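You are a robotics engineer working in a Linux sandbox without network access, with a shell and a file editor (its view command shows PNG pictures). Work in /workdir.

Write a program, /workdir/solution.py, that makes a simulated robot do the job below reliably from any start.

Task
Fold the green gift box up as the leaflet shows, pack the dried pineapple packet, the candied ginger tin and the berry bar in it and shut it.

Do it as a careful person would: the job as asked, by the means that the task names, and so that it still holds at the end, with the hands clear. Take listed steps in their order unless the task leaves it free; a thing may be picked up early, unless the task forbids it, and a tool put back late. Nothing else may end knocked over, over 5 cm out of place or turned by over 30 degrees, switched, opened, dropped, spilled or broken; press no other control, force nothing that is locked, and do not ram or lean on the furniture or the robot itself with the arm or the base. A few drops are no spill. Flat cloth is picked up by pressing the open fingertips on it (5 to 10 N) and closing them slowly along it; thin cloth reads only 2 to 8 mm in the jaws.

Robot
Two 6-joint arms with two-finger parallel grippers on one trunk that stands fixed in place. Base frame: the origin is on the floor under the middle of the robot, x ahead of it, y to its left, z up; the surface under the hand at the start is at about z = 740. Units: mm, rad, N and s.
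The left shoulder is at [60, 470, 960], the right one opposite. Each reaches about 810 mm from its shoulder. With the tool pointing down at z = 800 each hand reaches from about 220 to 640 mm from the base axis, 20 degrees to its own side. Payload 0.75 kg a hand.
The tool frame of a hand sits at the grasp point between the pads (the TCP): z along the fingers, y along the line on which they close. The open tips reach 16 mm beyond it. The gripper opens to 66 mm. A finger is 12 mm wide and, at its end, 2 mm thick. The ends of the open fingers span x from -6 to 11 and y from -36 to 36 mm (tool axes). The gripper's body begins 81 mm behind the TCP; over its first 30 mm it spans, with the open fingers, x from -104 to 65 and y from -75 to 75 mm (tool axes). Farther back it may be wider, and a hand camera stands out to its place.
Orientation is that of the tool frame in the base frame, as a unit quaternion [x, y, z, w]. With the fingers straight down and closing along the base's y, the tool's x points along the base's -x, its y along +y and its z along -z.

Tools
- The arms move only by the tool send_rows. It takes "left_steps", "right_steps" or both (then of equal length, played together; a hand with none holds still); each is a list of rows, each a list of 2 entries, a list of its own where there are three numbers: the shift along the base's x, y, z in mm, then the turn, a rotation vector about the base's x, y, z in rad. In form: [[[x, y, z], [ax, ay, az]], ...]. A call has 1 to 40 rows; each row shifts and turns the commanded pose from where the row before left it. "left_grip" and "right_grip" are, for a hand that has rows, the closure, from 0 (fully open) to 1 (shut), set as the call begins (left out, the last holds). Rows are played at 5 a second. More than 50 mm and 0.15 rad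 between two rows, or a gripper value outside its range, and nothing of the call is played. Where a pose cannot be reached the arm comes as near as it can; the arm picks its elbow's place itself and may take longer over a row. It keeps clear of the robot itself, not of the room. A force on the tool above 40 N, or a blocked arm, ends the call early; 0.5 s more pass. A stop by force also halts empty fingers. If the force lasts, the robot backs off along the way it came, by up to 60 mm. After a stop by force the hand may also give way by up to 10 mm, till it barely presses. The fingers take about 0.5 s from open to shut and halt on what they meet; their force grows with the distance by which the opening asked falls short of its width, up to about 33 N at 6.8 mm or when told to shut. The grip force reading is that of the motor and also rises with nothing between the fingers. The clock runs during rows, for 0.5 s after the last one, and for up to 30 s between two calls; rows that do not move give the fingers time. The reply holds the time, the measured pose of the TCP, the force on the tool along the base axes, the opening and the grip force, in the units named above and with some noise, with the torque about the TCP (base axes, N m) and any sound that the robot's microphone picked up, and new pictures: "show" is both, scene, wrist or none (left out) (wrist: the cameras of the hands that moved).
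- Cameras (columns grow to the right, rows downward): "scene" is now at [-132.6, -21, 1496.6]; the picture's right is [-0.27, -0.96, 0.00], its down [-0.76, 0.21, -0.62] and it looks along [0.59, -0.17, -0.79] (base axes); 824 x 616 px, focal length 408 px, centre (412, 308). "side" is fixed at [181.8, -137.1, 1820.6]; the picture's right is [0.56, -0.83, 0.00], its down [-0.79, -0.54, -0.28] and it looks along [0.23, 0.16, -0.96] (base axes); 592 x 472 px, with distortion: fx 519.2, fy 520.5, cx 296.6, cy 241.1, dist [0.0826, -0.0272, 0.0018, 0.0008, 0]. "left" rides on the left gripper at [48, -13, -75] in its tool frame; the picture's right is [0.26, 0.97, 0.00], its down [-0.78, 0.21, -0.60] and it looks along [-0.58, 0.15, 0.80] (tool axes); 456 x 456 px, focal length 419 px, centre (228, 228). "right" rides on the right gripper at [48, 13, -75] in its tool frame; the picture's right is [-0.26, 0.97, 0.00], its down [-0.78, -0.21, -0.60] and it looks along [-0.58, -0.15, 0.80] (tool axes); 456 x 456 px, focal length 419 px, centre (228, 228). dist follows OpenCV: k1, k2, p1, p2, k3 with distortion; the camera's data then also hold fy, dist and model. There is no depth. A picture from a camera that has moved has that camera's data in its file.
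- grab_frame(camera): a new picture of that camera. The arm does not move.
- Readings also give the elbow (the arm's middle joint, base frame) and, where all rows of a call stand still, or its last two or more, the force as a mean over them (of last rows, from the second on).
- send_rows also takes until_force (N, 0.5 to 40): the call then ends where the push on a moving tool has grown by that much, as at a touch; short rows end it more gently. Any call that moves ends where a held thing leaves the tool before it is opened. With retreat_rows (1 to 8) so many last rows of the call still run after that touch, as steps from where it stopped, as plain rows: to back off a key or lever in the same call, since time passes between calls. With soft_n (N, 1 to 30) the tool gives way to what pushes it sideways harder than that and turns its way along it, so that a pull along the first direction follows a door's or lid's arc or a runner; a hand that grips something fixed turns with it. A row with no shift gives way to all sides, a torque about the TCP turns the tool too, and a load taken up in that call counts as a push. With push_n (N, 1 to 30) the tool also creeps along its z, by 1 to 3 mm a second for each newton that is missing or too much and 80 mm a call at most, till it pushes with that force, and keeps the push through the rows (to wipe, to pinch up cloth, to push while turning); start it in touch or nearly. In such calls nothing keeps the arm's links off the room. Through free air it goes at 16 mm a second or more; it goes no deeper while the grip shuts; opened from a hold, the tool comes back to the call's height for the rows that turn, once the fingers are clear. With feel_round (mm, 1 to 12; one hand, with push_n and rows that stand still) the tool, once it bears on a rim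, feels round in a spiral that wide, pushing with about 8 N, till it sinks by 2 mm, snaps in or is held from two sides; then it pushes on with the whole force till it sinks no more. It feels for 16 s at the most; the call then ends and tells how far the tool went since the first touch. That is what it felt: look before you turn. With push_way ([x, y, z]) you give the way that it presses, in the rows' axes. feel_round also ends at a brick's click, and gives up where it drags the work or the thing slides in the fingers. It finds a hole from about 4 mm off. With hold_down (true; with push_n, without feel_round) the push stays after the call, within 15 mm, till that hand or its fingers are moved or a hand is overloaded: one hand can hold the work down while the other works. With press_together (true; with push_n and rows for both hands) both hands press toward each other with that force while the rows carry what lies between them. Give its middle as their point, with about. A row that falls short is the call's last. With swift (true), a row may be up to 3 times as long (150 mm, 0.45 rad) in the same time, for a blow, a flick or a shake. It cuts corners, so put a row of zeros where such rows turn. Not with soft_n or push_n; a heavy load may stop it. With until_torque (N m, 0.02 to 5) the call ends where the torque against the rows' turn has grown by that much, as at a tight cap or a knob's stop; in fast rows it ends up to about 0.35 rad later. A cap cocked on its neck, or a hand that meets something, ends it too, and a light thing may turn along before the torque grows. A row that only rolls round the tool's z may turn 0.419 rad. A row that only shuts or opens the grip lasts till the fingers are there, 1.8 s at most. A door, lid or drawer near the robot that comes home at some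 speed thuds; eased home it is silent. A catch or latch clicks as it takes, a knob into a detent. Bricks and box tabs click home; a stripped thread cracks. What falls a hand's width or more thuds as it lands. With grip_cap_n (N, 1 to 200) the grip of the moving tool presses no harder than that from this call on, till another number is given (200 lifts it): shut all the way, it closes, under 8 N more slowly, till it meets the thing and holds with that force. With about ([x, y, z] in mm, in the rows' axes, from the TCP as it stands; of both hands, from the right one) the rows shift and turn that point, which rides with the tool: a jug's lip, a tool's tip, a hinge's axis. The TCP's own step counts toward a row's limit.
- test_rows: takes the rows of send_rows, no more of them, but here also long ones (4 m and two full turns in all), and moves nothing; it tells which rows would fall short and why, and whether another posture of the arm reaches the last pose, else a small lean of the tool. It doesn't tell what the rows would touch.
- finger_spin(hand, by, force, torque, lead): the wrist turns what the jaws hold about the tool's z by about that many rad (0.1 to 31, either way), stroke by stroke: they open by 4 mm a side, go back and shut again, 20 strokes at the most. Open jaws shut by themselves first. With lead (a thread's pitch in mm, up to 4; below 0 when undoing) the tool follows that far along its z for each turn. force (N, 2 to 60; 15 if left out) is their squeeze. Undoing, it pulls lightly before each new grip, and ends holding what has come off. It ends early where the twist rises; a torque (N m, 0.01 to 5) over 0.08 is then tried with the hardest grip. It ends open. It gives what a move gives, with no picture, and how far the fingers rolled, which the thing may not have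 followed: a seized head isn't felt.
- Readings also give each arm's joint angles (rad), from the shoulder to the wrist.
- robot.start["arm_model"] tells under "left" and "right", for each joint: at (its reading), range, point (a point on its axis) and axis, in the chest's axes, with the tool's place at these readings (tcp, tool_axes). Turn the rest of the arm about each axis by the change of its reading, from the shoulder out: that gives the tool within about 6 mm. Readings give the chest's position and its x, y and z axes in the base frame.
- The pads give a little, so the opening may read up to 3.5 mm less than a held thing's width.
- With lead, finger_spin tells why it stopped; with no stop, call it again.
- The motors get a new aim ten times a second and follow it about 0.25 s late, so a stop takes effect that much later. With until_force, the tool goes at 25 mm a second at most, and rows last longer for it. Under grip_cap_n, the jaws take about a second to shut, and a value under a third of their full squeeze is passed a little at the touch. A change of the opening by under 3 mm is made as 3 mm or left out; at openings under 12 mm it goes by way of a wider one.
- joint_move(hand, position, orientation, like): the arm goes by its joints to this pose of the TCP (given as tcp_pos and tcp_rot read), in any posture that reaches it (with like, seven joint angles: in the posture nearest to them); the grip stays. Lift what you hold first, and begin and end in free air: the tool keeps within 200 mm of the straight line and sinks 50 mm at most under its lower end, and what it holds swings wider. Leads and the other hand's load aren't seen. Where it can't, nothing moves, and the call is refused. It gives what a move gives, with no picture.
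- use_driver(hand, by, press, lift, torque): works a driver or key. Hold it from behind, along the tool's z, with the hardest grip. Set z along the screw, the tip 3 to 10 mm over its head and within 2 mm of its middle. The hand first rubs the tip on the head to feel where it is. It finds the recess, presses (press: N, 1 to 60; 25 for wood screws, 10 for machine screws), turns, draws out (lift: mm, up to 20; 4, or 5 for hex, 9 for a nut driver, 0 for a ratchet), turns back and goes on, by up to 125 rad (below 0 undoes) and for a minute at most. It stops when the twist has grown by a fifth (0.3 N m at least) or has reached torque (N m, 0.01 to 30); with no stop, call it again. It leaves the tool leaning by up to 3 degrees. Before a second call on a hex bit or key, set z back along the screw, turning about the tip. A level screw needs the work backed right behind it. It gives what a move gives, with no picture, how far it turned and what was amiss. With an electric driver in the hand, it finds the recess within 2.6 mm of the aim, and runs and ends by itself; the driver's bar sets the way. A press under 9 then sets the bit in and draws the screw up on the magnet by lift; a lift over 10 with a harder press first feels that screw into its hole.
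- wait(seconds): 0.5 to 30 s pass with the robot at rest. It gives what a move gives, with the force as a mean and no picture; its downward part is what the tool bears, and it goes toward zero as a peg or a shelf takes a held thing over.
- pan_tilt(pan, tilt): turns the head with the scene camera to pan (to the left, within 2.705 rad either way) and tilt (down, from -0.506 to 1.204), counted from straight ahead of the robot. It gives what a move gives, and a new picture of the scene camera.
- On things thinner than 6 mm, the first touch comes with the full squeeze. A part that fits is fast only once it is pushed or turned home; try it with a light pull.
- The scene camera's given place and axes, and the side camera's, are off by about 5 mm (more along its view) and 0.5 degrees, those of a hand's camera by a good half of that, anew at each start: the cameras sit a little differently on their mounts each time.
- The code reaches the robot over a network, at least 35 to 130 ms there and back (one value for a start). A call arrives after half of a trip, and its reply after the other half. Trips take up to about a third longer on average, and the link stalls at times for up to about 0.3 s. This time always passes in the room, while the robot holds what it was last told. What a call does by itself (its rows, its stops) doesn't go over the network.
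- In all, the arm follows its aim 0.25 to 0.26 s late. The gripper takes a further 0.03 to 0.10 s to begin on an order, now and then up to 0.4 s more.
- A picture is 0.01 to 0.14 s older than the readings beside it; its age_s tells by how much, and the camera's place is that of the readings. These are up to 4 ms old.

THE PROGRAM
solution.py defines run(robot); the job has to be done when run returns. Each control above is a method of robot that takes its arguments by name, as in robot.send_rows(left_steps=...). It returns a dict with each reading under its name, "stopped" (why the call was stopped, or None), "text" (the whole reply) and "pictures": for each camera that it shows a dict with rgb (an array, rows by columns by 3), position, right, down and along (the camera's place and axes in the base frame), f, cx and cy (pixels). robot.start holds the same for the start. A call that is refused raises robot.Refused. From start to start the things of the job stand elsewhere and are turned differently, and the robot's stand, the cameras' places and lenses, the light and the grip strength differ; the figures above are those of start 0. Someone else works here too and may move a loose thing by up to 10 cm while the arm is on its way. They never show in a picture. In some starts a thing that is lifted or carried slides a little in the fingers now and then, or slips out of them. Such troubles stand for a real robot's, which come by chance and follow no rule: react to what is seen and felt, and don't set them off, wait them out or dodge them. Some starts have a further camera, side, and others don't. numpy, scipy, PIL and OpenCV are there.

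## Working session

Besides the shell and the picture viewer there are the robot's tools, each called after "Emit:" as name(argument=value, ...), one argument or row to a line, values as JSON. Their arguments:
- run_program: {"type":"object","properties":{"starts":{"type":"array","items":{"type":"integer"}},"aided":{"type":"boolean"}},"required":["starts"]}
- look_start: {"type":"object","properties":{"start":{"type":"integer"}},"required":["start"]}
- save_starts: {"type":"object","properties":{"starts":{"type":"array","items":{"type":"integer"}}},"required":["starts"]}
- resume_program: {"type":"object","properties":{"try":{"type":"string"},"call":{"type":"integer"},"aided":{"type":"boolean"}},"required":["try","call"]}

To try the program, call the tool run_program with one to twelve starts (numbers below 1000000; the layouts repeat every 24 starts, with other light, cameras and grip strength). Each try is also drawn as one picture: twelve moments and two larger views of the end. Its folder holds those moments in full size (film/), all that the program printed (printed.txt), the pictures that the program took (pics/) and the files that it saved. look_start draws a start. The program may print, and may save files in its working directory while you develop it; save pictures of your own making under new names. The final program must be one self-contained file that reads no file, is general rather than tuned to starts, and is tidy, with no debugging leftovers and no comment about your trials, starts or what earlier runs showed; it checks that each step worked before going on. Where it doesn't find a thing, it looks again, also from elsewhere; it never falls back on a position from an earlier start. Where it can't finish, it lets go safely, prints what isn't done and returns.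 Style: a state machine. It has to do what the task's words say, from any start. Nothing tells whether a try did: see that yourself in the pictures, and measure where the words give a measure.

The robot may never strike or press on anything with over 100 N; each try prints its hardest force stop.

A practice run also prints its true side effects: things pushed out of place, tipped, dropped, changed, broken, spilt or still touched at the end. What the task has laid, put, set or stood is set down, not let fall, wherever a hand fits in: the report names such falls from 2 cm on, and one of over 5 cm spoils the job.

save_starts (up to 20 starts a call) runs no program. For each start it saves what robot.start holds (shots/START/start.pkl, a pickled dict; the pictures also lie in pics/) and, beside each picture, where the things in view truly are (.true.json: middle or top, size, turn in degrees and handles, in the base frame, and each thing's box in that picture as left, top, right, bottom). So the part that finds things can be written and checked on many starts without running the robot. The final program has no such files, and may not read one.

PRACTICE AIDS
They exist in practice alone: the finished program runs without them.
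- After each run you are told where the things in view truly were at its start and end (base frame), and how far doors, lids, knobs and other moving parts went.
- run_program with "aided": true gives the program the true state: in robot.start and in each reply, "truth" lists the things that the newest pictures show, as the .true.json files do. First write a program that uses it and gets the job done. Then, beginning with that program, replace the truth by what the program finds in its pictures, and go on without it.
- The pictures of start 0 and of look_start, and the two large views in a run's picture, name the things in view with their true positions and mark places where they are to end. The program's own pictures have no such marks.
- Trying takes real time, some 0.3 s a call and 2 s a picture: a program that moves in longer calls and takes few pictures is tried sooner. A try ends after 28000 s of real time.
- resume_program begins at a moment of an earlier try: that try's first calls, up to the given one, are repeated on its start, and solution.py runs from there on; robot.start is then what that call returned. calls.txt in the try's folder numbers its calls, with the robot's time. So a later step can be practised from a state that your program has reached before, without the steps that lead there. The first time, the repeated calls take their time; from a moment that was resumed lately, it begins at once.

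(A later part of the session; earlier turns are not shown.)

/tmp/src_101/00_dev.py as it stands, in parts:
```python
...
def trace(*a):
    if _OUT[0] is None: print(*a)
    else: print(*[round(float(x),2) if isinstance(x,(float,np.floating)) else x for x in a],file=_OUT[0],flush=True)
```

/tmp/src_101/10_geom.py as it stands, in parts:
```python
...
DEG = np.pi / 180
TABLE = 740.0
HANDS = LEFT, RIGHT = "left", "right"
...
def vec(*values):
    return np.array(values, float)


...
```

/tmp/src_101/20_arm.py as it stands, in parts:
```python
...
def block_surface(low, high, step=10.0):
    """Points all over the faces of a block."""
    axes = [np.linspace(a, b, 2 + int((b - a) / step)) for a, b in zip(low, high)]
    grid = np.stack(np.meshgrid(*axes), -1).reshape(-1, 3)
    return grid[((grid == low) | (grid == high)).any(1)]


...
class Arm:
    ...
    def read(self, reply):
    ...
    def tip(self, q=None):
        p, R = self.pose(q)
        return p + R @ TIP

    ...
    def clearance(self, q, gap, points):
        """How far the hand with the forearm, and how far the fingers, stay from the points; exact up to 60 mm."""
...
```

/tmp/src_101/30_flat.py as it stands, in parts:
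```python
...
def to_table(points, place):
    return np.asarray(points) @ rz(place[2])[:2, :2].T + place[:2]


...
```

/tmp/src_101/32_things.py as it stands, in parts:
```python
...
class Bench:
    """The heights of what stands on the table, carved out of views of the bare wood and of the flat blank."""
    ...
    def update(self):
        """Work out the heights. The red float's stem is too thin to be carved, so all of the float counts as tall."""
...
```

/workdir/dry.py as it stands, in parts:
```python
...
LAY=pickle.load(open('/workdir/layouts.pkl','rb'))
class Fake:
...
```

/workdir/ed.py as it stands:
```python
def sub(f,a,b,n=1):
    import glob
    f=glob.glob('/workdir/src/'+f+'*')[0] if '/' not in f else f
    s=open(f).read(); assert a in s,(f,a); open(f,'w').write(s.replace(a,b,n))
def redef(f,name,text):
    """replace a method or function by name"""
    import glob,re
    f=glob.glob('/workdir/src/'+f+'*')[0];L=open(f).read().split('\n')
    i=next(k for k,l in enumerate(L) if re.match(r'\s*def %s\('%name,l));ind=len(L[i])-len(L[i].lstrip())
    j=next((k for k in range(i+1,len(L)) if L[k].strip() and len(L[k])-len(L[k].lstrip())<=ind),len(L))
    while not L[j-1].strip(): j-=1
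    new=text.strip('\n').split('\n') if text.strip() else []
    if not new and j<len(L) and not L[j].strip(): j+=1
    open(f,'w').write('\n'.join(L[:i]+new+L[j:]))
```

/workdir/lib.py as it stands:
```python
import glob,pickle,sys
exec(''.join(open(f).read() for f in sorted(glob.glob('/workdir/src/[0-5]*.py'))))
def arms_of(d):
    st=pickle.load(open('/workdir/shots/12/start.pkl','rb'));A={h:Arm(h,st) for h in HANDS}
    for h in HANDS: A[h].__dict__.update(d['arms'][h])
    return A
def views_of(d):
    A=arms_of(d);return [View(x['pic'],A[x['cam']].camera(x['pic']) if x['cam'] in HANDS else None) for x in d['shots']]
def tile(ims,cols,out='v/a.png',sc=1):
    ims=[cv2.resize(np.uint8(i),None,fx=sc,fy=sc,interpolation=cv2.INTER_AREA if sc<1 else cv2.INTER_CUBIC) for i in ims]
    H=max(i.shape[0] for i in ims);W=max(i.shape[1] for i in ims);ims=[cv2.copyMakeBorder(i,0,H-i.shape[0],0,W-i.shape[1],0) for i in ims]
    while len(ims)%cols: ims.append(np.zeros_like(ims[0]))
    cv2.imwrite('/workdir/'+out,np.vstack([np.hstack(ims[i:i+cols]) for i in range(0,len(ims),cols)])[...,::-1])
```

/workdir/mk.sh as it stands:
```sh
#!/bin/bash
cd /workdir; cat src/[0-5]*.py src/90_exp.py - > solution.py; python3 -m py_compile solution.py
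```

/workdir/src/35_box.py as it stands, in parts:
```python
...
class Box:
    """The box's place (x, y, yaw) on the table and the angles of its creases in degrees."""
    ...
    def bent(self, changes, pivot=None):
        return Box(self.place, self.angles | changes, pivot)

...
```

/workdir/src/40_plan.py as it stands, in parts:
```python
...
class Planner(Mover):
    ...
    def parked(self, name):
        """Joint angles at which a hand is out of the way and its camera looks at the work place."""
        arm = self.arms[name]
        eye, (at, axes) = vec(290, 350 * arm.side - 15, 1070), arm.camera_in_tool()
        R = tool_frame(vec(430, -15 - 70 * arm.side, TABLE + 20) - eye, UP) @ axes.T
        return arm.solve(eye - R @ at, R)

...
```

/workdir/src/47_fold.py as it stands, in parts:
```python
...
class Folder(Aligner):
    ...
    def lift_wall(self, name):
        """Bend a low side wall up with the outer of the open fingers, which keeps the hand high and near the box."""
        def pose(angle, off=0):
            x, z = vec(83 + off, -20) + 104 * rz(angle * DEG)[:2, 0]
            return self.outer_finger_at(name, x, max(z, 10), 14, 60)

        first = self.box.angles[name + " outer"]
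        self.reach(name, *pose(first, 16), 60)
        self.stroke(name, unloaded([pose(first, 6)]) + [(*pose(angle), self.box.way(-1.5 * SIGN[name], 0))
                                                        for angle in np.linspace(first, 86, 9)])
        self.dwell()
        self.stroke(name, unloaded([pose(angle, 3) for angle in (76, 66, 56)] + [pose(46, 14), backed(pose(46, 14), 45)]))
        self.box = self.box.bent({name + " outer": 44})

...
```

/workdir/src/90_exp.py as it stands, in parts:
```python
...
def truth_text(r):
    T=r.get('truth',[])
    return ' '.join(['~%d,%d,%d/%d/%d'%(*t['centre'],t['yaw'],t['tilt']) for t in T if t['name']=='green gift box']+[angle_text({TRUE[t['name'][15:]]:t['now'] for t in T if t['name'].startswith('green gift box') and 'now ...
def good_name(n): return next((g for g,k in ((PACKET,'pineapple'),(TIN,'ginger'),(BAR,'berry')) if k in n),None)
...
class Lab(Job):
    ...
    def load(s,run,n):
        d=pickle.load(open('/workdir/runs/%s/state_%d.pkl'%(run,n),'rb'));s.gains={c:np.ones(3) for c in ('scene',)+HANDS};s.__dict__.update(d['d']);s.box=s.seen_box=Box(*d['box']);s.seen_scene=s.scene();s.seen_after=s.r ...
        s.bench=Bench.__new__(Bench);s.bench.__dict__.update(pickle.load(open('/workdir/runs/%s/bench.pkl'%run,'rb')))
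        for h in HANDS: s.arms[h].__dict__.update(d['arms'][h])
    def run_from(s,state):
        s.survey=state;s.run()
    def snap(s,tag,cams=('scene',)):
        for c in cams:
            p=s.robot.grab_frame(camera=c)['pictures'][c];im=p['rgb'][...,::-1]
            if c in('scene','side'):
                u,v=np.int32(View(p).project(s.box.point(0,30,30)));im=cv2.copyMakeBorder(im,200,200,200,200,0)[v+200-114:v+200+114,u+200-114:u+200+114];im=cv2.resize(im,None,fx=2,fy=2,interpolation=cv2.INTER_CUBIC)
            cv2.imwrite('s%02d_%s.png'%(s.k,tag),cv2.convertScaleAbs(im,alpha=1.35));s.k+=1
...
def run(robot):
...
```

```bash
cd /workdir && ./mk.sh <<'E'
def exp(s):
    s.load('102_start5038',409); s.max_fails=4
    s.until=lambda s: len(s.locked)==2
    old=s.dwell
    def dwell(*a):
        old(*a); s.snap('dwell')
    s.dwell=dwell
    oldr=s.reach
    def reach(name,*a,**k):
        oldr(name,*a,**k)
        if name==LEFT: s.snap('reach'); trace('TRUE',truth_text(s.robot.last))
    s.reach=reach
    s.run_from(s.sides)
E
```

```text
(no output)
```

Emit:
resume_program(
  try="102_start5038",
  call=409,
  aided=true,
)

```text
start 5038: the program ran to its end; ended at 1177 s after 51 calls; force stops 0; side effects: none; picture: runs/104_start5038/film.png
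truly, at the start (base frame, mm): green gift box middle [460.0, -218.0, 741.0], turned -178.0 degrees; dried pineapple packet middle [384.0, -49.0, 753.0], turned -11.0 degrees; green gift box inside top [461.0, -222.0, 742.0], turned -178.0 degrees; candied ginger tin middle [518.0, 110.0, 753.0], turned -97.0 degrees; berry bar middle [612.0, 120.0, 750.0], turned -179.0 degrees; filler cap middle [380.0, 190.0, 749.0], turned -90.0 degrees; green gift box right outer wall middle [350.0, -222.0, 741.0], turned to -0.0 degrees (shut 90.0, open 0.0); green gift box right wall top middle [322.0, -223.0, 741.0], turned to -0.0 degrees (shut 90.0, open 0.0); green gift box right front ear middle [353.0, -148.0, 741.0], turned to -0.0 degrees (shut 90.0, open 0.0); green gift box right inner wall middle [296.0, -224.0, 741.0], turned to -0.0 degrees (shut 90.0, open 0.0); chard marker middle [465.0, 225.0, 775.0], turned -90.0 degrees; green gift box right back ear middle [358.0, -296.0, 741.0], turned to 0.0 degrees (shut 90.0, open 0.0); green gift box front wall middle [458.0, -143.0, 741.0], turned to 0.0 degrees (shut 90.0, open 0.0); level float middle [375.0, 265.0, 781.0], turned -90.0 degrees; green gift box back wall middle [463.0, -294.0, 741.0], turned to -0.0 degrees (shut 90.0, open 0.0); kale marker middle [515.0, 225.0, 775.0], turned -90.0 degrees
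truly, at the end (base frame, mm): green gift box middle [377.0, -21.0, 741.0], turned -91.0 degrees; dried pineapple packet middle [351.0, 303.0, 753.0], turned 91.0 degrees; green gift box inside top [381.0, -21.0, 742.0], turned -91.0 degrees; candied ginger tin middle [518.0, 110.0, 753.0], turned -97.0 degrees; berry bar middle [612.0, 120.0, 750.0], turned -179.0 degrees; level float middle [375.0, 265.0, 781.0], turned -90.0 degrees; filler cap middle [381.0, 195.0, 749.0], turned -86.0 degrees; chard marker middle [465.0, 225.0, 775.0], turned -90.0 degrees; green gift box left wall top middle [378.0, 63.0, 791.0], turned to 90.2 degrees (shut 90.0, open 0.0); green gift box right wall top middle [376.0, -104.0, 791.0], turned to 90.1 degrees (shut 90.0, open 0.0); kale marker middle [515.0, 225.0, 775.0], turned -90.0 degrees; green gift box left front ear middle [349.0, 63.0, 764.0], turned to 89.4 degrees (shut 90.0, open 0.0); green gift box left outer wall middle [378.0, 65.0, 766.0], turned to 89.4 degrees (shut 90.0, open 0.0); green gift box right front ear middle [347.0, -104.0, 764.0], turned to 89.4 degrees (shut 90.0, open 0.0); green gift box right lid wing middle [475.0, -110.0, 816.0], turned to 55.1 degrees (shut 90.0, open 0.0); green gift box right outer wall middle [376.0, -107.0, 766.0], turned to 89.5 degrees (shut 90.0, open 0.0)
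truly, parts that move: green gift box right outer wall turns from 90 (shut) to 0 (open) degrees: -0 at the start, -1.6 to 90.1 on the way, 89.5 at the end; green gift box right wall top turns from 90 (shut) to 0 (open) degrees: -0 at the start, -0.6 to 101.9 on the way, 90.1 at the end; green gift box right front ear turns from 90 (shut) to 0 (open) degrees: -0 at the start, -25.3 to 151.6 on the way, 89.4 at the end; green gift box right inner wall turns from 90 (shut) to 0 (open) degrees: -0 at the start, -0 to 96.5 on the way, 89.1 at the end; green gift box right back ear turns from 90 (shut) to 0 (open) degrees: 0 at the start, -18.2 to 151.6 on the way, 89.4 at the end; green gift box front wall turns from 90 (shut) to 0 (open) degrees: 0 at the start, 0 to 151.8 on the way, 91 at the end; green gift box back wall turns from 90 (shut) to 0 (open) degrees: -0 at the start, -3.2 to 145.6 on the way, 89.1 at the end; green gift box right lid wing turns from 90 (shut) to 0 (open) degrees: 0 at the start, 0 to 107.3 on the way, 55.1 at the end
```

```bash
cd /workdir && cat runs/104_start5038/out.txt | cut -c1-200; cut -c1-230 runs/104_start5038/detail.txt | grep -E "lift_wall|roll_wall" ; cat mont.py | head -20; ls runs/104_start5038
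```

```text
STEP fold_side left call 409
  take right 5.4
STEP lift_wall left call 416
TRUE ~376,-23,741/-91/0 lFE=88 lBE=88 lO=24 rFE=90 rBE=90 rO=90 rT=91 rI=90
TRUE ~376,-23,741/-92/0 F=91 B=90 lO=47 rFE=90 rBE=89 rO=90 rT=91 rI=90
   TEXT 435 stopped in row 3 (left hand): the held thing left the tool; the commanded pose is now the measured one
   TEXT 439 stopped in row 3 (left hand): the held thing left the tool; the commanded pose is now the measured one
   TEXT 443 stopped in row 3 (left hand): the held thing left the tool; the commanded pose is now the measured one
   TEXT 448 heard: click
  agreement [0.99 0.98 0.95]
LOOK [379. -16.] -91 F=93 B=89 Lid=-79 Tk=6 lFE=90 lBE=90 lO=87 lT=90 lI=90 rFE=90 rBE=90 rW=57 rO=90 rT=90 rI=90 ERR -0.7 -1.0 0.1 Tk=5
holder [572. 228.   0.] true [[565.0, 225.0, 775.0]]
ABORT KeyboardInterrupt() 
END calls 459 real 68 cpu 5 MB 225
419 ['fold_side', 'roll_wall', 'lift_wall'] l [-61.1   1.7  92. ] is [-58.5  -0.5  93.1] gap 60.2 F [-4. -2.  1.] ~376,-23,742/-92/1 F=91 lFE=89 lBE=89 lO=85 lT=6 lI=6 rFE=90 rBE=90 rO=90 rT=91 rI=90
422 ['fold_side', 'roll_wall', 'lift_wall'] l [-151.    -8.7  105.4] is [-150.6   -8.1  103.6] gap 59.8 F [ 2.  2. -2.] ~376,-23,741/-92/0 F=91 B=90 lO=47 rFE=90 rBE=89 rW=55 rO=90 rT=91 rI=90
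425 ['sides', 'fold_side', 'roll_wall'] l [-85.2   0.   77.7] is [-82.2  -1.7  79.2] gap 0.0 F [-3. -3.  0.] ~376,-23,741/-92/0 F=91 lFE=90 lBE=90 lO=90 lT=6 lI=5 rFE=90 rBE=90 rO=90 rT=91 rI=90
426 ['sides', 'fold_side', 'roll_wall'] l [-75.    0.5  49.2] is [-75.9  -1.5  45.9] gap 32.0 F [-1. -3.  3.] ~376,-24,741/-92/0 F=91 lFE=89 lBE=89 lO=87 lT=81 lI=12 rFE=90 rBE=89 rO=90 rT=91 rI=90
427 ['sides', 'fold_side', 'roll_wall'] l [-71.9   0.7  26.9] is [-72.   -2.5  23.6] gap 32.0 F [-2. -1.  2.] ~376,-24,741/-92/0 F=91 lFE=90 lBE=90 lO=90 lT=104 lI=33 rFE=90 rBE=89 rO=90 rT=91 rI=90
import sys,pickle,numpy as np,cv2,json
ids=[int(a) for a in sys.argv[2:]]
ims=[]
for i in ids:
    d=pickle.load(open(f'shots/{i}/start.pkl','rb'))
    im=d['pictures']['scene']['rgb'][:,:,::-1].copy()
    cv2.putText(im,str(i),(10,40),0,1.2,(0,0,255),2)
    ims.append(im)
rows=[np.hstack(ims[i:i+2]) for i in range(0,len(ims),2)]
cv2.imwrite(sys.argv[1],np.vstack(rows))
bench.pkl
calls.txt
detail.txt
film
film.png
out.txt
pics
printed.txt
s00_reach.png
s01_dwell.png
s02_reach.png
shot_459.pkl
solution.py
state_459.pkl
```

```bash
cd /workdir && python3 -c "
import cv2,numpy as np
cv2.imwrite('v/a.png',np.hstack([cv2.imread('runs/104_start5038/'+f) for f in ('s00_reach.png','s01_dwell.png','s02_reach.png')]))"; cut -c1-230 runs/104_start5038/detail.txt | sed -n 5,16p
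```

```text
415 ['hold_wall', 'take', 'grip'] r [82.6 -0.  31.8] is [83.  -0.5 31.3] gap 5.4 F [ 3. -2.  1.] ~376,-23,741/-91/0 F=92 B=90 Lid=-77 lFE=88 lBE=88 rFE=90 rBE=90 rW=55 rO=90 rT=90 rI=90
416 ['sides', 'fold_side', 'hold_wall'] r [82.6 -0.  31.8] is [83.2 -0.5 31.2] gap 5.4 F [-2.  1.  8.] ~376,-23,741/-91/0 F=92 B=90 Lid=-77 lFE=88 lBE=88 rFE=90 rBE=90 rW=55 rO=90 rT=90 rI=90
417 ['reach', 'reach', 'travel'] l [-163.6    1.7   33.4] is [-164.8    0.6   32.7] gap 59.8 F [-1. -1.  1.] ~376,-23,741/-91/0 lFE=88 lBE=88 lO=24 rFE=90 rBE=90 rO=90 rT=91 rI=90
419 ['fold_side', 'roll_wall', 'lift_wall'] l [-61.1   1.7  92. ] is [-58.5  -0.5  93.1] gap 60.2 F [-4. -2.  1.] ~376,-23,742/-92/1 F=91 lFE=89 lBE=89 lO=85 lT=6 lI=6 rFE=90 rBE=90 rO=90 rT=91 rI=90
422 ['fold_side', 'roll_wall', 'lift_wall'] l [-151.    -8.7  105.4] is [-150.6   -8.1  103.6] gap 59.8 F [ 2.  2. -2.] ~376,-23,741/-92/0 F=91 B=90 lO=47 rFE=90 rBE=89 rW=55 rO=90 rT=91 rI=90
423 ['reach', 'reach', 'travel'] l [-177.     0.    51.9] is [-177.1    0.1   52.6] gap 0.0 F [0. 1. 2.] ~376,-23,741/-92/0 F=91 B=90 lO=47 rFE=90 rBE=89 rO=90 rT=91 rI=90
425 ['sides', 'fold_side', 'roll_wall'] l [-85.2   0.   77.7] is [-82.2  -1.7  79.2] gap 0.0 F [-3. -3.  0.] ~376,-23,741/-92/0 F=91 lFE=90 lBE=90 lO=90 lT=6 lI=5 rFE=90 rBE=90 rO=90 rT=91 rI=90
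426 ['sides', 'fold_side', 'roll_wall'] l [-75.    0.5  49.2] is [-75.9  -1.5  45.9] gap 32.0 F [-1. -3.  3.] ~376,-24,741/-92/0 F=91 lFE=89 lBE=89 lO=87 lT=81 lI=12 rFE=90 rBE=89 rO=90 rT=91 rI=90
427 ['sides', 'fold_side', 'roll_wall'] l [-71.9   0.7  26.9] is [-72.   -2.5  23.6] gap 32.0 F [-2. -1.  2.] ~376,-24,741/-92/0 F=91 lFE=90 lBE=90 lO=90 lT=104 lI=33 rFE=90 rBE=89 rO=90 rT=91 rI=90
428 ['sides', 'fold_side', 'leave'] r [82.6 -0.  31.8] is [82.9 -0.5 31.9] gap 5.4 F [-2.  1. -3.] ~377,-23,741/-91/0 F=91 lFE=90 lBE=90 lO=90 lT=103 lI=33 rFE=90 rBE=89 rO=90 rT=91 rI=90
429 ['fold_side', 'leave', 'grip'] r [82.6 -0.  31.8] is [82.7  0.3 32.5] gap 21.4 F [-1.  0. -2.] ~377,-23,741/-91/0 F=91 lFE=90 lBE=90 lO=90 lT=103 lI=33 rFE=89 rBE=89 rO=90 rT=90 rI=89
430 ['fold_side', 'leave', 'slide'] r [ 82.6 -17.1  78.7] is [ 84.1 -16.9  77.9] gap 21.4 F [-2.  2. -2.] ~377,-23,741/-91/0 F=91 lFE=90 lBE=90 lO=90 lT=103 lI=33 rFE=89 rBE=89 rO=90 rT=90 rI=89
```

View /workdir/v/a.png

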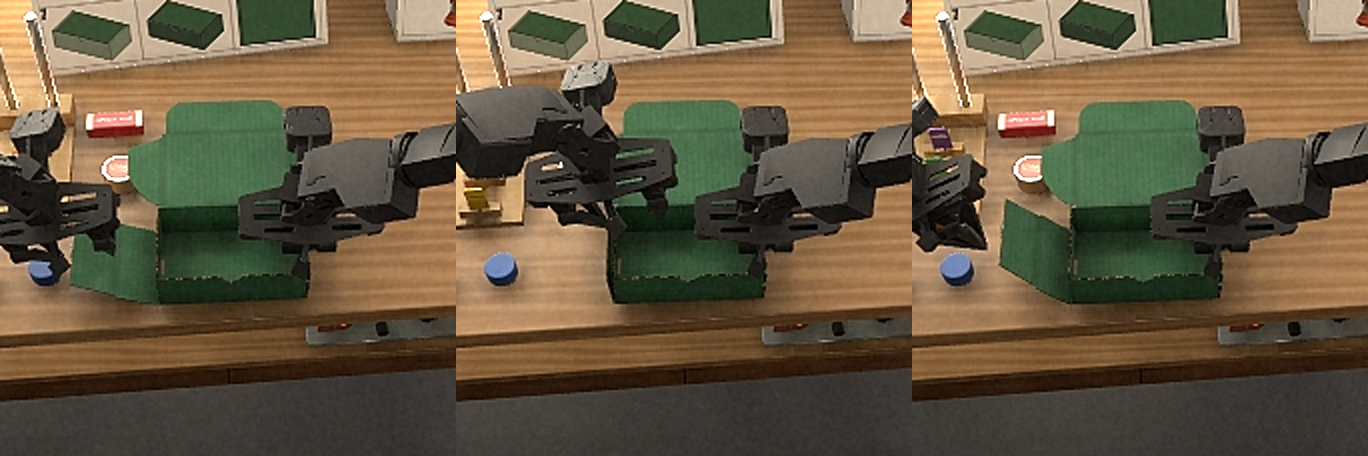

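```bash
cd /workdir && python3 - <<'E'
exec(open('/workdir/ed.py').read())
sub('47','''self.box = self.box.bent({name + " outer": 44})''','''self.box = self.box.bent({name + " outer": 46})''')
E
cat dryall.sh; timeout 570 ./dryall.sh; grep -l lift_wall /tmp/dry/log*.txt
```

```text
#!/bin/bash
cd /workdir; A=(${@:-$(seq 0 23)}); n=${#A[@]}
OMP_NUM_THREADS=1 python3 dry.py -m ${A[@]:0:n/2} > /tmp/d1.txt 2>&1 &
OMP_NUM_THREADS=1 python3 dry.py -m ${A[@]:n/2} > /tmp/d2.txt 2>&1; wait; cat /tmp/d1.txt /tmp/d2.txt | cut -c1-220
Done: the box is folded, packed and shut
0 calls 413 t 36 drag drag drag | NEAR 2
Done: the box is folded, packed and shut
1 calls 418 t 44 drag drag fetc | NEAR 0
Done: the box is folded, packed and shut
2 calls 382 t 27 drag drag | NEAR 6
Done: the box is folded, packed and shut
3 calls 386 t 28 drag fetc | NEAR 0
Done: the box is folded, packed and shut
4 calls 409 t 33 drag drag drag drag fetc | NEAR 5
Done: the box is folded, packed and shut
5 calls 391 t 32 drag drag fetc | NEAR 5
Done: the box is folded, packed and shut
6 calls 436 t 41 drag drag drag drag drag | NEAR 2
Done: the box is folded, packed and shut
7 calls 377 t 28 drag | NEAR 5
Done: the box is folded, packed and shut
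8 calls 400 t 31 drag drag drag | NEAR 5
Done: the box is folded, packed and shut
9 calls 386 t 29 drag drag | NEAR 1
Done: the box is folded, packed and shut
10 calls 408 t 39 drag | NEAR 2
Done: the box is folded, packed and shut
11 calls 395 t 32 drag | NEAR 0
Done: the box is folded, packed and shut
12 calls 382 t 27 drag drag | NEAR 5
Done: the box is folded, packed and shut
13 calls 386 t 37 drag | NEAR 5
Done: the box is folded, packed and shut
14 calls 405 t 33 drag drag drag drag | NEAR 5
Done: the box is folded, packed and shut
15 calls 404 t 37 drag fetc | NEAR 0
Done: the box is folded, packed and shut
16 calls 418 t 40 fetc drag drag drag | NEAR 0
Done: the box is folded, packed and shut
17 calls 400 t 35 drag drag | NEAR 0
Done: the box is folded, packed and shut
18 calls 409 t 40 drag drag drag | NEAR 0
Done: the box is folded, packed and shut
19 calls 377 t 29 drag | NEAR 6
Done: the box is folded, packed and shut
20 calls 386 t 29 drag fetc | NEAR 0
Done: the box is folded, packed and shut
21 calls 391 t 31 drag drag | NEAR 6
Done: the box is folded, packed and shut
22 calls 409 t 38 drag drag drag fetc | NEAR 0
Done: the box is folded, packed and shut
23 calls 391 t 32 drag drag | NEAR 0
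/tmp/dry/log0.txt
/tmp/dry/log10.txt
/tmp/dry/log6.txt
```

```bash
cd /workdir && ls -la layouts.pkl; for k in 0 6 10 2 19; do echo == $k; grep -E "NEAR|STEP" /tmp/dry/log$k.txt | grep -B1 -E "NEAR|lift_wall" | grep -v '^--' | tr -s ' ' | tr '\n' ';'; echo; done; cat lay.py drymap.py | head -40
```

```text
-rw-r--r-- 1 agent agent 12074764 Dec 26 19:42 layouts.pkl
== 0
STEP raise_wing call 52; NEAR 55 right {'things': 0}; NEAR 56 right {'things': 0};STEP fold_side left call 225;STEP lift_wall left call 229;
== 6
STEP raise_wing call 75; NEAR 78 right {'things': 0}; NEAR 79 right {'things': 0};STEP fold_side left call 248;STEP lift_wall left call 252;
== 10
STEP raise_wing call 47; NEAR 50 right {'things': 0}; NEAR 51 right {'things': 0};STEP fold_side left call 220;STEP lift_wall left call 224;
== 2
STEP raise_wing call 25; NEAR 28 right {'things': 0}; NEAR 29 right {'things': 0};STEP crease_front call 34; NEAR 38 right {'things': 3}; NEAR 40 right {'things': 3};STEP raise_back call 49; NEAR 53 right {'things': 3}; NEAR 55 right {'things': 0};
== 19
STEP raise_wing call 20; NEAR 23 right {'things': 0}; NEAR 24 right {'things': 0};STEP crease_front call 29; NEAR 33 right {'things': 3}; NEAR 35 right {'things': 3};STEP raise_back call 44; NEAR 48 right {'things': 3}; NEAR 50 right {'things': 0};
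import json,glob,numpy as np,cv2
exec(open('src/10_geom.py').read()+open('src/20_arm.py').read()+open('src/30_flat.py').read())
tiles=[]
for k in range(24):
    T={}
    for f in glob.glob(f'shots/{k}/pics/*.true.json'):
        for t in json.load(open(f))['things']:
            if 'centre' in t and 'size' in t: T[(t['name'],tuple(t['centre']))]=t
    im=np.full((230,400,3),255,np.uint8);P=lambda p:np.int32(np.round(np.c_[160-np.array(p)[:,1]/3.2,250-np.array(p)[:,0]/3.2]*16))
    for g in range(-700,800,100):
        cv2.polylines(im,[P([(0,g),(900,g)])],0,(225,225,225) if g else (150,150,150),1,8,4);cv2.polylines(im,[P([(g,-900),(g,900)])],0,(225,225,225) if g!=400 else (150,150,150),1,8,4)
    for (n,c),t in T.items():
        pl=np.r_[c[:2],t['yaw']*DEG];a,b=t['size'][:2]
        sh=OUTLINE if n=='green gift box' else np.array([(1,1),(-1,1),(-1,-1),(1,-1)])*(a/2,b/2)
        col=(0,140,0) if n=='green gift box' else (0,0,255) if n.split()[0] in('dried','candied','berry') else (255,0,0) if t['foot_top_z'][1]>790 else (90,90,90)
        cv2.polylines(im,[P(to_table(sh,pl))],1,col,1,cv2.LINE_AA,4)
    cv2.putText(im,str(k),(3,225),0,.6,(0,0,0),2);cv2.rectangle(im,(0,0),(399,229),(0,0,0));tiles.append(im)
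cv2.imwrite('v/b.png',np.vstack([np.hstack(tiles[i:i+4]) for i in range(0,24,4)]))
exec(open('/workdir/lib.py').read())
LAY=pickle.load(open('/workdir/layouts.pkl','rb'))
def mp(k):
    d=pickle.load(open('/tmp/dry/end%d.pkl'%k,'rb'));b=Bench.__new__(Bench);b.__dict__.update(LAY[k][0]);im=np.full((340,470,3),255,np.uint8)
    P=lambda p:np.int32(np.column_stack([(480-p[:,1])*.6,(740-p[:,0])*.6]))
    for (u,v),z in zip(P(b.points),b.points[:,2]): cv2.circle(im,(u,v),2,[int(max(0,220-(z-740)*1.5))]*3,-1)
    cv2.polylines(im,[P(to_table(OUTLINE,LAY[k][1]))],True,(200,200,255))
    B=Box(*d['box'])
    for n in PANELS: cv2.polylines(im,[P(B.outline(n))],True,(0,150,0))
    for n,c in ((PACKET,(220,180,0)),(TIN,(255,100,0)),(BAR,(200,0,100))):
        cv2.polylines(im,[P(to_table(SHAPE[n],LAY[k][2][n]))],True,c)
        if n in d['goods']: cv2.fillPoly(im,[P(to_table(SHAPE[n],d['goods'][n]))],c)
    cv2.circle(im,P(SHOULDER[LEFT][None])[0],int(585*.6),(0,0,255));cv2.line(im,P(vec(b.near_edge,500)[None])[0],P(vec(b.near_edge,-500)[None])[0],(0,0,0))
    cv2.putText(im,str(k),(5,20),0,.7,(255,0,0),2);return im
tile([mp(int(k)) for k in sys.argv[1:]],3)
```

```bash
cd /workdir && cat > drytrue.py <<'E'
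# dry run with the true bystanders' blocks: smallest true clearances per step
import sys,json,glob
K=sys.argv[1:];sys.argv=['x']
exec(open('/workdir/dry.py').read().split('for k in [int(a)')[0])
def true_things(k):
    T={}
    for f in glob.glob(f'/workdir/shots/{k}/pics/*.true.json'):
        for t in json.load(open(f))['things']:
            if 'centre' in t and t.get('size') and not any(w in t['name'] for w in('gift box','pineapple','ginger','berry bar')): T[(t['name'],tuple(t['centre']))]=t
    out={}
    for (n,c),t in T.items():
        a,b,h=t['size'];lo,hi=t['foot_top_z']
        if hi<TABLE+3: continue
        P=block_surface(vec(-a/2,-b/2,lo),vec(a/2,b/2,hi),6)
        if 'float' in n: P=np.vstack([block_surface(vec(-12,-12,lo),vec(12,12,lo+30),6),block_surface(vec(-5,-5,lo),vec(5,5,hi),5)])
        out[n+str(c[:2])]=np.column_stack([to_table(P[:,:2],np.r_[c[:2],t['yaw']*DEG]),P[:,2]])
    return out
class DT(Dry):
    def play(s,goals,gaps=None,*a,**k):
        for h,g in goals.items():
            A=s.arms[h];gap=(gaps or {}).get(h,A.gap)
            for n,P in s.TT.items():
                if min(np.linalg.norm(P.mean(0)-A.tip(q)) for q in g)>450: continue
                c=np.min([A.clearance(q,gap,P) for q in g[::2]+g[-1:]],axis=0)
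                if c.min()<12: key=(s.step.strip(),h,n);s.worst[key]=np.minimum(s.worst.get(key,99),c)
        super().play(goals,gaps,*a,**k)
for k in map(int,K):
    s=DT(Fake());_OUT[0]=open('logt%d.txt'%k,'w');s.TT=true_things(k);s.worst={}
    s.bench=Bench.__new__(Bench);s.bench.__dict__.update(LAY[k][0]);s.box=Box(LAY[k][1]);s.goods=dict(LAY[k][2])
    s.bench.red=s.bench.__dict__.get('red',0)
    for h in HANDS: s.arms[h].q=s.arms[h].goal=s.parked(h)
    try: s.run_from(s.align)
    except KeyboardInterrupt: pass
    print(k,*['\n    %s %s'%(a,np.round(b)) for a,b in s.worst.items()],flush=True)
E
(OMP_NUM_THREADS=1 python3 drytrue.py 0 1 2 3 4 5 6 7 8 9 10 11 > /tmp/t1.txt 2>&1 &) ; OMP_NUM_THREADS=1 timeout 570 python3 drytrue.py 12 13 14 15 16 17 18 19 20 21 22 23 > /tmp/t2.txt 2>&1; grep -hv "^Done" /tmp/t1.txt /tmp/t2.txt
```

```text
0
1 
    ('fold_side left', 'left', 'chard marker(365.0, 225.0)') [19.  4.] 
    ('fetch berry bar', 'left', 'lamp post(531.0, 198.0)') [1. 3.]
2
3
4
5
6 
    ('make_room', 'left', 'lamp post(531.0, 248.0)') [14. 12.]
7
8
9
10
11
12 
    ('pack berry bar', 'left', 'lamp post(531.0, 348.0)') [ 9. 10.]
13
14
15
16 
    ('fold_side left', 'left', 'chard marker(415.0, 225.0)') [22. 12.]
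17 
    ('fold_side left', 'left', 'chard marker(415.0, 225.0)') [22. 12.]
18 
    ('make_room', 'left', 'level float(375.0, 315.0)') [ 30. -11.] 
    ('fold_side left', 'left', 'level float(375.0, 315.0)') [ 8. 26.] 
    ('pack ginger tin', 'left', 'level float(375.0, 315.0)') [ 30. -12.]
19
20
21
22 
    ('make_room', 'left', 'level float(375.0, 265.0)') [ 26. -12.] 
    ('fold_side left', 'left', 'filler cap(380.0, 190.0)') [75.  6.] 
    ('fold_side left', 'left', 'level float(375.0, 265.0)') [0. 3.] 
    ('pack pineapple packet', 'left', 'level float(375.0, 265.0)') [31. -8.]
23 
    ('fold_side left', 'left', 'filler cap(380.0, 190.0)') [75.  6.] 
    ('fold_side left', 'left', 'level float(375.0, 265.0)') [0. 3.] 
    ('pack pineapple packet', 'left', 'level float(375.0, 265.0)') [29. 10.]
```

```bash
cd /workdir && python3 - <<'E'
exec(open('/workdir/ed.py').read())
sub('90','''        super().play(goals,gaps,*a,**k)
''','''            if s.gauge is not None and 'truth' in s.robot.last:
                for h,g in goals.items():
                    A=s.arms[h];gap=(gaps or {}).get(h,A.gap)
                    for n,P in s.true_things().items():
                        if min(np.linalg.norm(P.mean(0)-A.tip(q)) for q in g)>450: continue
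                        c=np.min([A.clearance(q,gap,P) for q in g[::2]+g[-1:]],axis=0)
                        if c.min()<10: trace('   TRUENEAR',s.robot.n+1,s.step,h,n,np.round(c))
        super().play(goals,gaps,*a,**k)
    def true_things(s):
        T=s.__dict__.setdefault('TT',{})
        for t in s.robot.true.values():
            n=t['name']
            if 'centre' not in t or not t.get('size') or good_name(n) or 'gift box' in n: continue
            key=n+(str(t['centre'][:2]) if 'post' in n else '')
            if key in T: continue
            a,b,h=t['size'];lo,hi=t['foot_top_z']
            if hi<TABLE+3 or max(a,b)>600: continue
            P=block_surface(vec(-a/2,-b/2,lo),vec(a/2,b/2,hi),6)
            if 'float' in n: P=np.vstack([block_surface(vec(-12,-12,lo),vec(12,12,lo+30),6),block_surface(vec(-5,-5,lo),vec(5,5,hi),5)])
            if 'holder' in n: P[:,2]=np.minimum(P[:,2],TABLE+24)
            T[key]=np.column_stack([to_table(P[:,:2],np.r_[vec(*t['centre'][:2])+s.gauge[:2],t['yaw']*DEG]),P[:,2]])
        return T
''')
E
./mk.sh <<'E'
def exp(s): s.max_fails=8;s.run()
E
grep -n "TRUENEAR" -B8 -A3 src/90_exp.py | head -30; python3 -c "
import pickle;d=pickle.load(open('runs/102_start5038/state_409.pkl','rb'));print(d['true']['level float'])"
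```

```text
55-                w={n:round(x) for n,x in w.items() if x<5}
56-                if w: trace('   NEAR',s.robot.n+1,h,w)
57-            if s.gauge is not None and 'truth' in s.robot.last:
58-                for h,g in goals.items():
59-                    A=s.arms[h];gap=(gaps or {}).get(h,A.gap)
60-                    for n,P in s.true_things().items():
61-                        if min(np.linalg.norm(P.mean(0)-A.tip(q)) for q in g)>450: continue
62-                        c=np.min([A.clearance(q,gap,P) for q in g[::2]+g[-1:]],axis=0)
63:                        if c.min()<10: trace('   TRUENEAR',s.robot.n+1,s.step,h,n,np.round(c))
64-        super().play(goals,gaps,*a,**k)
65-    def true_things(s):
66-        T=s.__dict__.setdefault('TT',{})
{'name': 'level float', 'centre': [375.0, 265.0, 781.0], 'size': [25.0, 25.0, 82.0], 'yaw': -90.0, 'tilt': 0, 'foot_top_z': [740.0, 822.0]}
```

Emit:
run_program(
  starts=[5104,5105,5106,5110,5111,3025,107,3053,3056,3005,5100,5094],
  aided=true,
)

```text
start 5104: the program ran to its end; ended at 1861 s after 730 calls; force stops 0; side effects: none; picture: runs/105_start5104/film.png
truly, at the start (base frame, mm): green gift box middle [403.0, -293.0, 741.0], turned -156.0 degrees; dried pineapple packet middle [581.0, -33.0, 753.0], turned 158.0 degrees; green gift box inside top [405.0, -297.0, 742.0], turned -156.0 degrees; candied ginger tin middle [366.0, -77.0, 753.0], turned 151.0 degrees; berry bar middle [503.0, 96.0, 750.0], turned 172.0 degrees; green gift box right outer wall middle [302.0, -339.0, 741.0], turned to -0.0 degrees (shut 90.0, open 0.0); green gift box right wall top middle [277.0, -350.0, 741.0], turned to -0.0 degrees (shut 90.0, open 0.0); green gift box right back ear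 middle [337.0, -404.0, 741.0], turned to 0.0 degrees (shut 90.0, open 0.0); green gift box right front ear middle [277.0, -269.0, 741.0], turned to -0.0 degrees (shut 90.0, open 0.0); green gift box right inner wall middle [253.0, -361.0, 741.0], turned to -0.0 degrees (shut 90.0, open 0.0); green gift box back wall middle [434.0, -363.0, 741.0], turned to -0.0 degrees (shut 90.0, open 0.0); green gift box front wall middle [372.0, -224.0, 741.0], turned to 0.0 degrees (shut 90.0, open 0.0); green gift box right lid wing middle [378.0, -472.0, 741.0], turned to 0.0 degrees (shut 90.0, open 0.0); filler cap middle [330.0, 190.0, 749.0], turned -90.0 degrees; green gift box lid middle [465.0, -431.0, 741.0], turned to -0.0 degrees (shut 90.0, open 0.0); green gift box left outer wall middle [504.0, -248.0, 741.0], turned to -0.0 degrees (shut 90.0, open 0.0)
truly, at the end (base frame, mm): green gift box middle [371.0, 36.0, 741.0], turned -90.0 degrees; dried pineapple packet middle [370.0, 30.0, 755.0], turned 92.0 degrees; green gift box inside top [375.0, 36.0, 742.0], turned -90.0 degrees; candied ginger tin middle [372.0, -11.0, 755.0], turned 169.0 degrees; berry bar middle [373.0, 77.0, 752.0], turned -89.0 degrees; level float middle [325.0, 265.0, 781.0], turned -90.0 degrees; chard marker middle [415.0, 225.0, 775.0], turned -90.0 degrees; green gift box left wall top middle [372.0, 120.0, 791.0], turned to 93.7 degrees (shut 90.0, open 0.0); filler cap middle [330.0, 190.0, 749.0], turned -90.0 degrees; kale marker middle [465.0, 225.0, 775.0], turned -90.0 degrees; green gift box left front ear middle [343.0, 120.0, 765.0], turned to 89.4 degrees (shut 90.0, open 0.0); green gift box left outer wall middle [372.0, 122.0, 766.0], turned to 89.5 degrees (shut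 90.0, open 0.0); green gift box left lid wing middle [371.0, 114.0, 771.0], turned to 88.8 degrees (shut 90.0, open 0.0); green gift box left inner wall middle [372.0, 117.0, 766.0], turned to 85.4 degrees (shut 90.0, open 0.0); green gift box left back ear middle [400.0, 120.0, 764.0], turned to 89.4 degrees (shut 90.0, open 0.0); basil marker middle [515.0, 225.0, 775.0], turned -90.0 degrees
truly, parts that move: green gift box right outer wall turns from 90 (shut) to 0 (open) degrees: -0 at the start, -0.5 to 90.4 on the way, 89.5 at the end; green gift box right wall top turns from 90 (shut) to 0 (open) degrees: -0 at the start, -0.6 to 100.2 on the way, 96.8 at the end; green gift box right back ear turns from 90 (shut) to 0 (open) degrees: 0 at the start, -7.5 to 152.7 on the way, 89.5 at the end; green gift box right front ear turns from 90 (shut) to 0 (open) degrees: -0 at the start, -13 to 151.2 on the way, 89.4 at the end; green gift box right inner wall turns from 90 (shut) to 0 (open) degrees: -0 at the start, -0.1 to 95.1 on the way, 82.3 at the end; green gift box back wall turns from 90 (shut) to 0 (open) degrees: -0 at the start, -3.2 to 141.3 on the way, 91.1 at the end; green gift box front wall turns from 90 (shut) to 0 (open) degrees: 0 at the start, 0 to 147.3 on the way, 89.3 at the end; green gift box right lid wing turns from 90 (shut) to 0 (open) degrees: 0 at the start, 0 to 148.5 on the way, 88.7 at the end
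Done: the box is folded, packed and shut

start 5105: the program ran to its end; ended at 1726 s after 684 calls; force stops 0; side effects: none; picture: runs/105_start5105/film.png
truly, at the start (base frame, mm): green gift box middle [384.0, -245.0, 741.0], turned -60.0 degrees; dried pineapple packet middle [369.0, 37.0, 753.0], turned 116.0 degrees; green gift box inside top [388.0, -243.0, 742.0], turned -60.0 degrees; candied ginger tin middle [598.0, 69.0, 753.0], turned 172.0 degrees; berry bar middle [399.0, 133.0, 750.0], turned -82.0 degrees; filler cap middle [330.0, 190.0, 749.0], turned -90.0 degrees; green gift box right outer wall middle [440.0, -340.0, 741.0], turned to -0.0 degrees (shut 90.0, open 0.0); green gift box right front ear middle [373.0, -373.0, 741.0], turned to -0.0 degrees (shut 90.0, open 0.0); green gift box right wall top middle [454.0, -364.0, 741.0], turned to -0.0 degrees (shut 90.0, open 0.0); chard marker middle [415.0, 225.0, 775.0], turned -90.0 degrees; green gift box front wall middle [319.0, -283.0, 741.0], turned to 0.0 degrees (shut 90.0, open 0.0); green gift box right inner wall middle [467.0, -387.0, 741.0], turned to -0.0 degrees (shut 90.0, open 0.0); green gift box right back ear middle [502.0, -298.0, 741.0], turned to 0.0 degrees (shut 90.0, open 0.0); level float middle [325.0, 265.0, 781.0], turned -90.0 degrees; green gift box back wall middle [450.0, -206.0, 741.0], turned to -0.0 degrees (shut 90.0, open 0.0); kale marker middle [465.0, 225.0, 775.0], turned -90.0 degrees
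truly, at the end (base frame, mm): green gift box middle [374.0, 33.0, 741.0], turned -91.0 degrees; dried pineapple packet middle [375.0, 27.0, 755.0], turned 89.0 degrees; green gift box inside top [378.0, 33.0, 742.0], turned -91.0 degrees; candied ginger tin middle [376.0, -13.0, 755.0], turned -39.0 degrees; berry bar middle [374.0, 74.0, 752.0], turned 89.0 degrees; level float middle [325.0, 265.0, 781.0], turned -90.0 degrees; chard marker middle [415.0, 225.0, 775.0], turned -90.0 degrees; filler cap middle [330.0, 190.0, 749.0], turned -90.0 degrees; green gift box left wall top middle [376.0, 117.0, 791.0], turned to 91.9 degrees (shut 90.0, open 0.0); kale marker middle [465.0, 225.0, 775.0], turned -90.0 degrees; green gift box left front ear middle [347.0, 117.0, 765.0], turned to 89.4 degrees (shut 90.0, open 0.0); green gift box left outer wall middle [376.0, 119.0, 766.0], turned to 89.5 degrees (shut 90.0, open 0.0); green gift box left lid wing middle [375.0, 111.0, 771.0], turned to 88.8 degrees (shut 90.0, open 0.0); green gift box left inner wall middle [376.0, 114.0, 767.0], turned to 87.3 degrees (shut 90.0, open 0.0); green gift box left back ear middle [405.0, 116.0, 764.0], turned to 89.4 degrees (shut 90.0, open 0.0); basil marker middle [515.0, 225.0, 775.0], turned -90.0 degrees
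truly, parts that move: green gift box right outer wall turns from 90 (shut) to 0 (open) degrees: -0 at the start, -1.1 to 90.5 on the way, 89.5 at the end; green gift box right front ear turns from 90 (shut) to 0 (open) degrees: -0 at the start, -6.2 to 151.5 on the way, 89.4 at the end; green gift box right wall top turns from 90 (shut) to 0 (open) degrees: -0 at the start, -0.6 to 102 on the way, 96.1 at the end; green gift box front wall turns from 90 (shut) to 0 (open) degrees: 0 at the start, 0 to 143.1 on the way, 89.3 at the end; green gift box right inner wall turns from 90 (shut) to 0 (open) degrees: -0 at the start, -0.1 to 97.6 on the way, 83 at the end; green gift box right back ear turns from 90 (shut) to 0 (open) degrees: 0 at the start, -13.2 to 152.3 on the way, 89.4 at the end; green gift box back wall turns from 90 (shut) to 0 (open) degrees: -0 at the start, -3.4 to 144.1 on the way, 90.9 at the end; green gift box left front ear turns from 90 (shut) to 0 (open) degrees: -0 at the start, -6.2 to 151.2 on the way, 89.4 at the end
Done: the box is folded, packed and shut

start 5106: the program ran to its end; ended at 2031 s after 814 calls; force stops 0; side effects: none; picture: runs/105_start5106/film.png
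truly, at the start (base frame, mm): green gift box middle [463.0, -220.0, 741.0], turned 156.0 degrees; dried pineapple packet middle [432.0, -48.0, 753.0], turned 87.0 degrees; green gift box inside top [461.0, -223.0, 742.0], turned 156.0 degrees; candied ginger tin middle [415.0, 159.0, 753.0], turned -85.0 degrees; berry bar middle [603.0, 177.0, 750.0], turned 98.0 degrees; green gift box back wall middle [432.0, -289.0, 741.0], turned to -0.0 degrees (shut 90.0, open 0.0); filler cap middle [380.0, 240.0, 749.0], turned -90.0 degrees; green gift box right back ear middle [336.0, -245.0, 741.0], turned to 0.0 degrees (shut 90.0, open 0.0); green gift box lid middle [402.0, -358.0, 741.0], turned to -0.0 degrees (shut 90.0, open 0.0); chard marker middle [465.0, 275.0, 775.0], turned -90.0 degrees; green gift box right outer wall middle [361.0, -175.0, 741.0], turned to -0.0 degrees (shut 90.0, open 0.0); green gift box right lid wing middle [314.0, -321.0, 741.0], turned to 0.0 degrees (shut 90.0, open 0.0); green gift box left back ear middle [529.0, -330.0, 741.0], turned to 0.0 degrees (shut 90.0, open 0.0); green gift box right wall top middle [336.0, -164.0, 741.0], turned to -0.0 degrees (shut 90.0, open 0.0); kale marker middle [515.0, 275.0, 775.0], turned -90.0 degrees; green gift box front wall middle [493.0, -150.0, 741.0], turned to 0.0 degrees (shut 90.0, open 0.0)
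truly, at the end (base frame, mm): green gift box middle [369.0, 32.0, 741.0], turned -91.0 degrees; dried pineapple packet middle [374.0, 21.0, 760.0], turned -99.0 degrees; green gift box inside top [373.0, 32.0, 742.0], turned -91.0 degrees; candied ginger tin middle [370.0, -17.0, 755.0], turned -70.0 degrees; berry bar middle [372.0, 66.0, 752.0], turned 89.0 degrees; level float middle [375.0, 315.0, 781.0], turned -90.0 degrees; filler cap middle [380.0, 240.0, 749.0], turned -90.0 degrees; green gift box left wall top middle [370.0, 116.0, 791.0], turned to 93.4 degrees (shut 90.0, open 0.0); chard marker middle [465.0, 275.0, 775.0], turned -90.0 degrees; green gift box left front ear middle [341.0, 116.0, 765.0], turned to 89.4 degrees (shut 90.0, open 0.0); green gift box left outer wall middle [370.0, 118.0, 766.0], turned to 89.5 degrees (shut 90.0, open 0.0); green gift box left lid wing middle [369.0, 110.0, 771.0], turned to 88.8 degrees (shut 90.0, open 0.0); green gift box left inner wall middle [370.0, 113.0, 766.0], turned to 85.8 degrees (shut 90.0, open 0.0); green gift box left back ear middle [399.0, 115.0, 764.0], turned to 89.4 degrees (shut 90.0, open 0.0); kale marker middle [515.0, 275.0, 775.0], turned -90.0 degrees; green gift box lid middle [369.0, 32.0, 789.0], turned to 91.3 degrees (shut 90.0, open 0.0)
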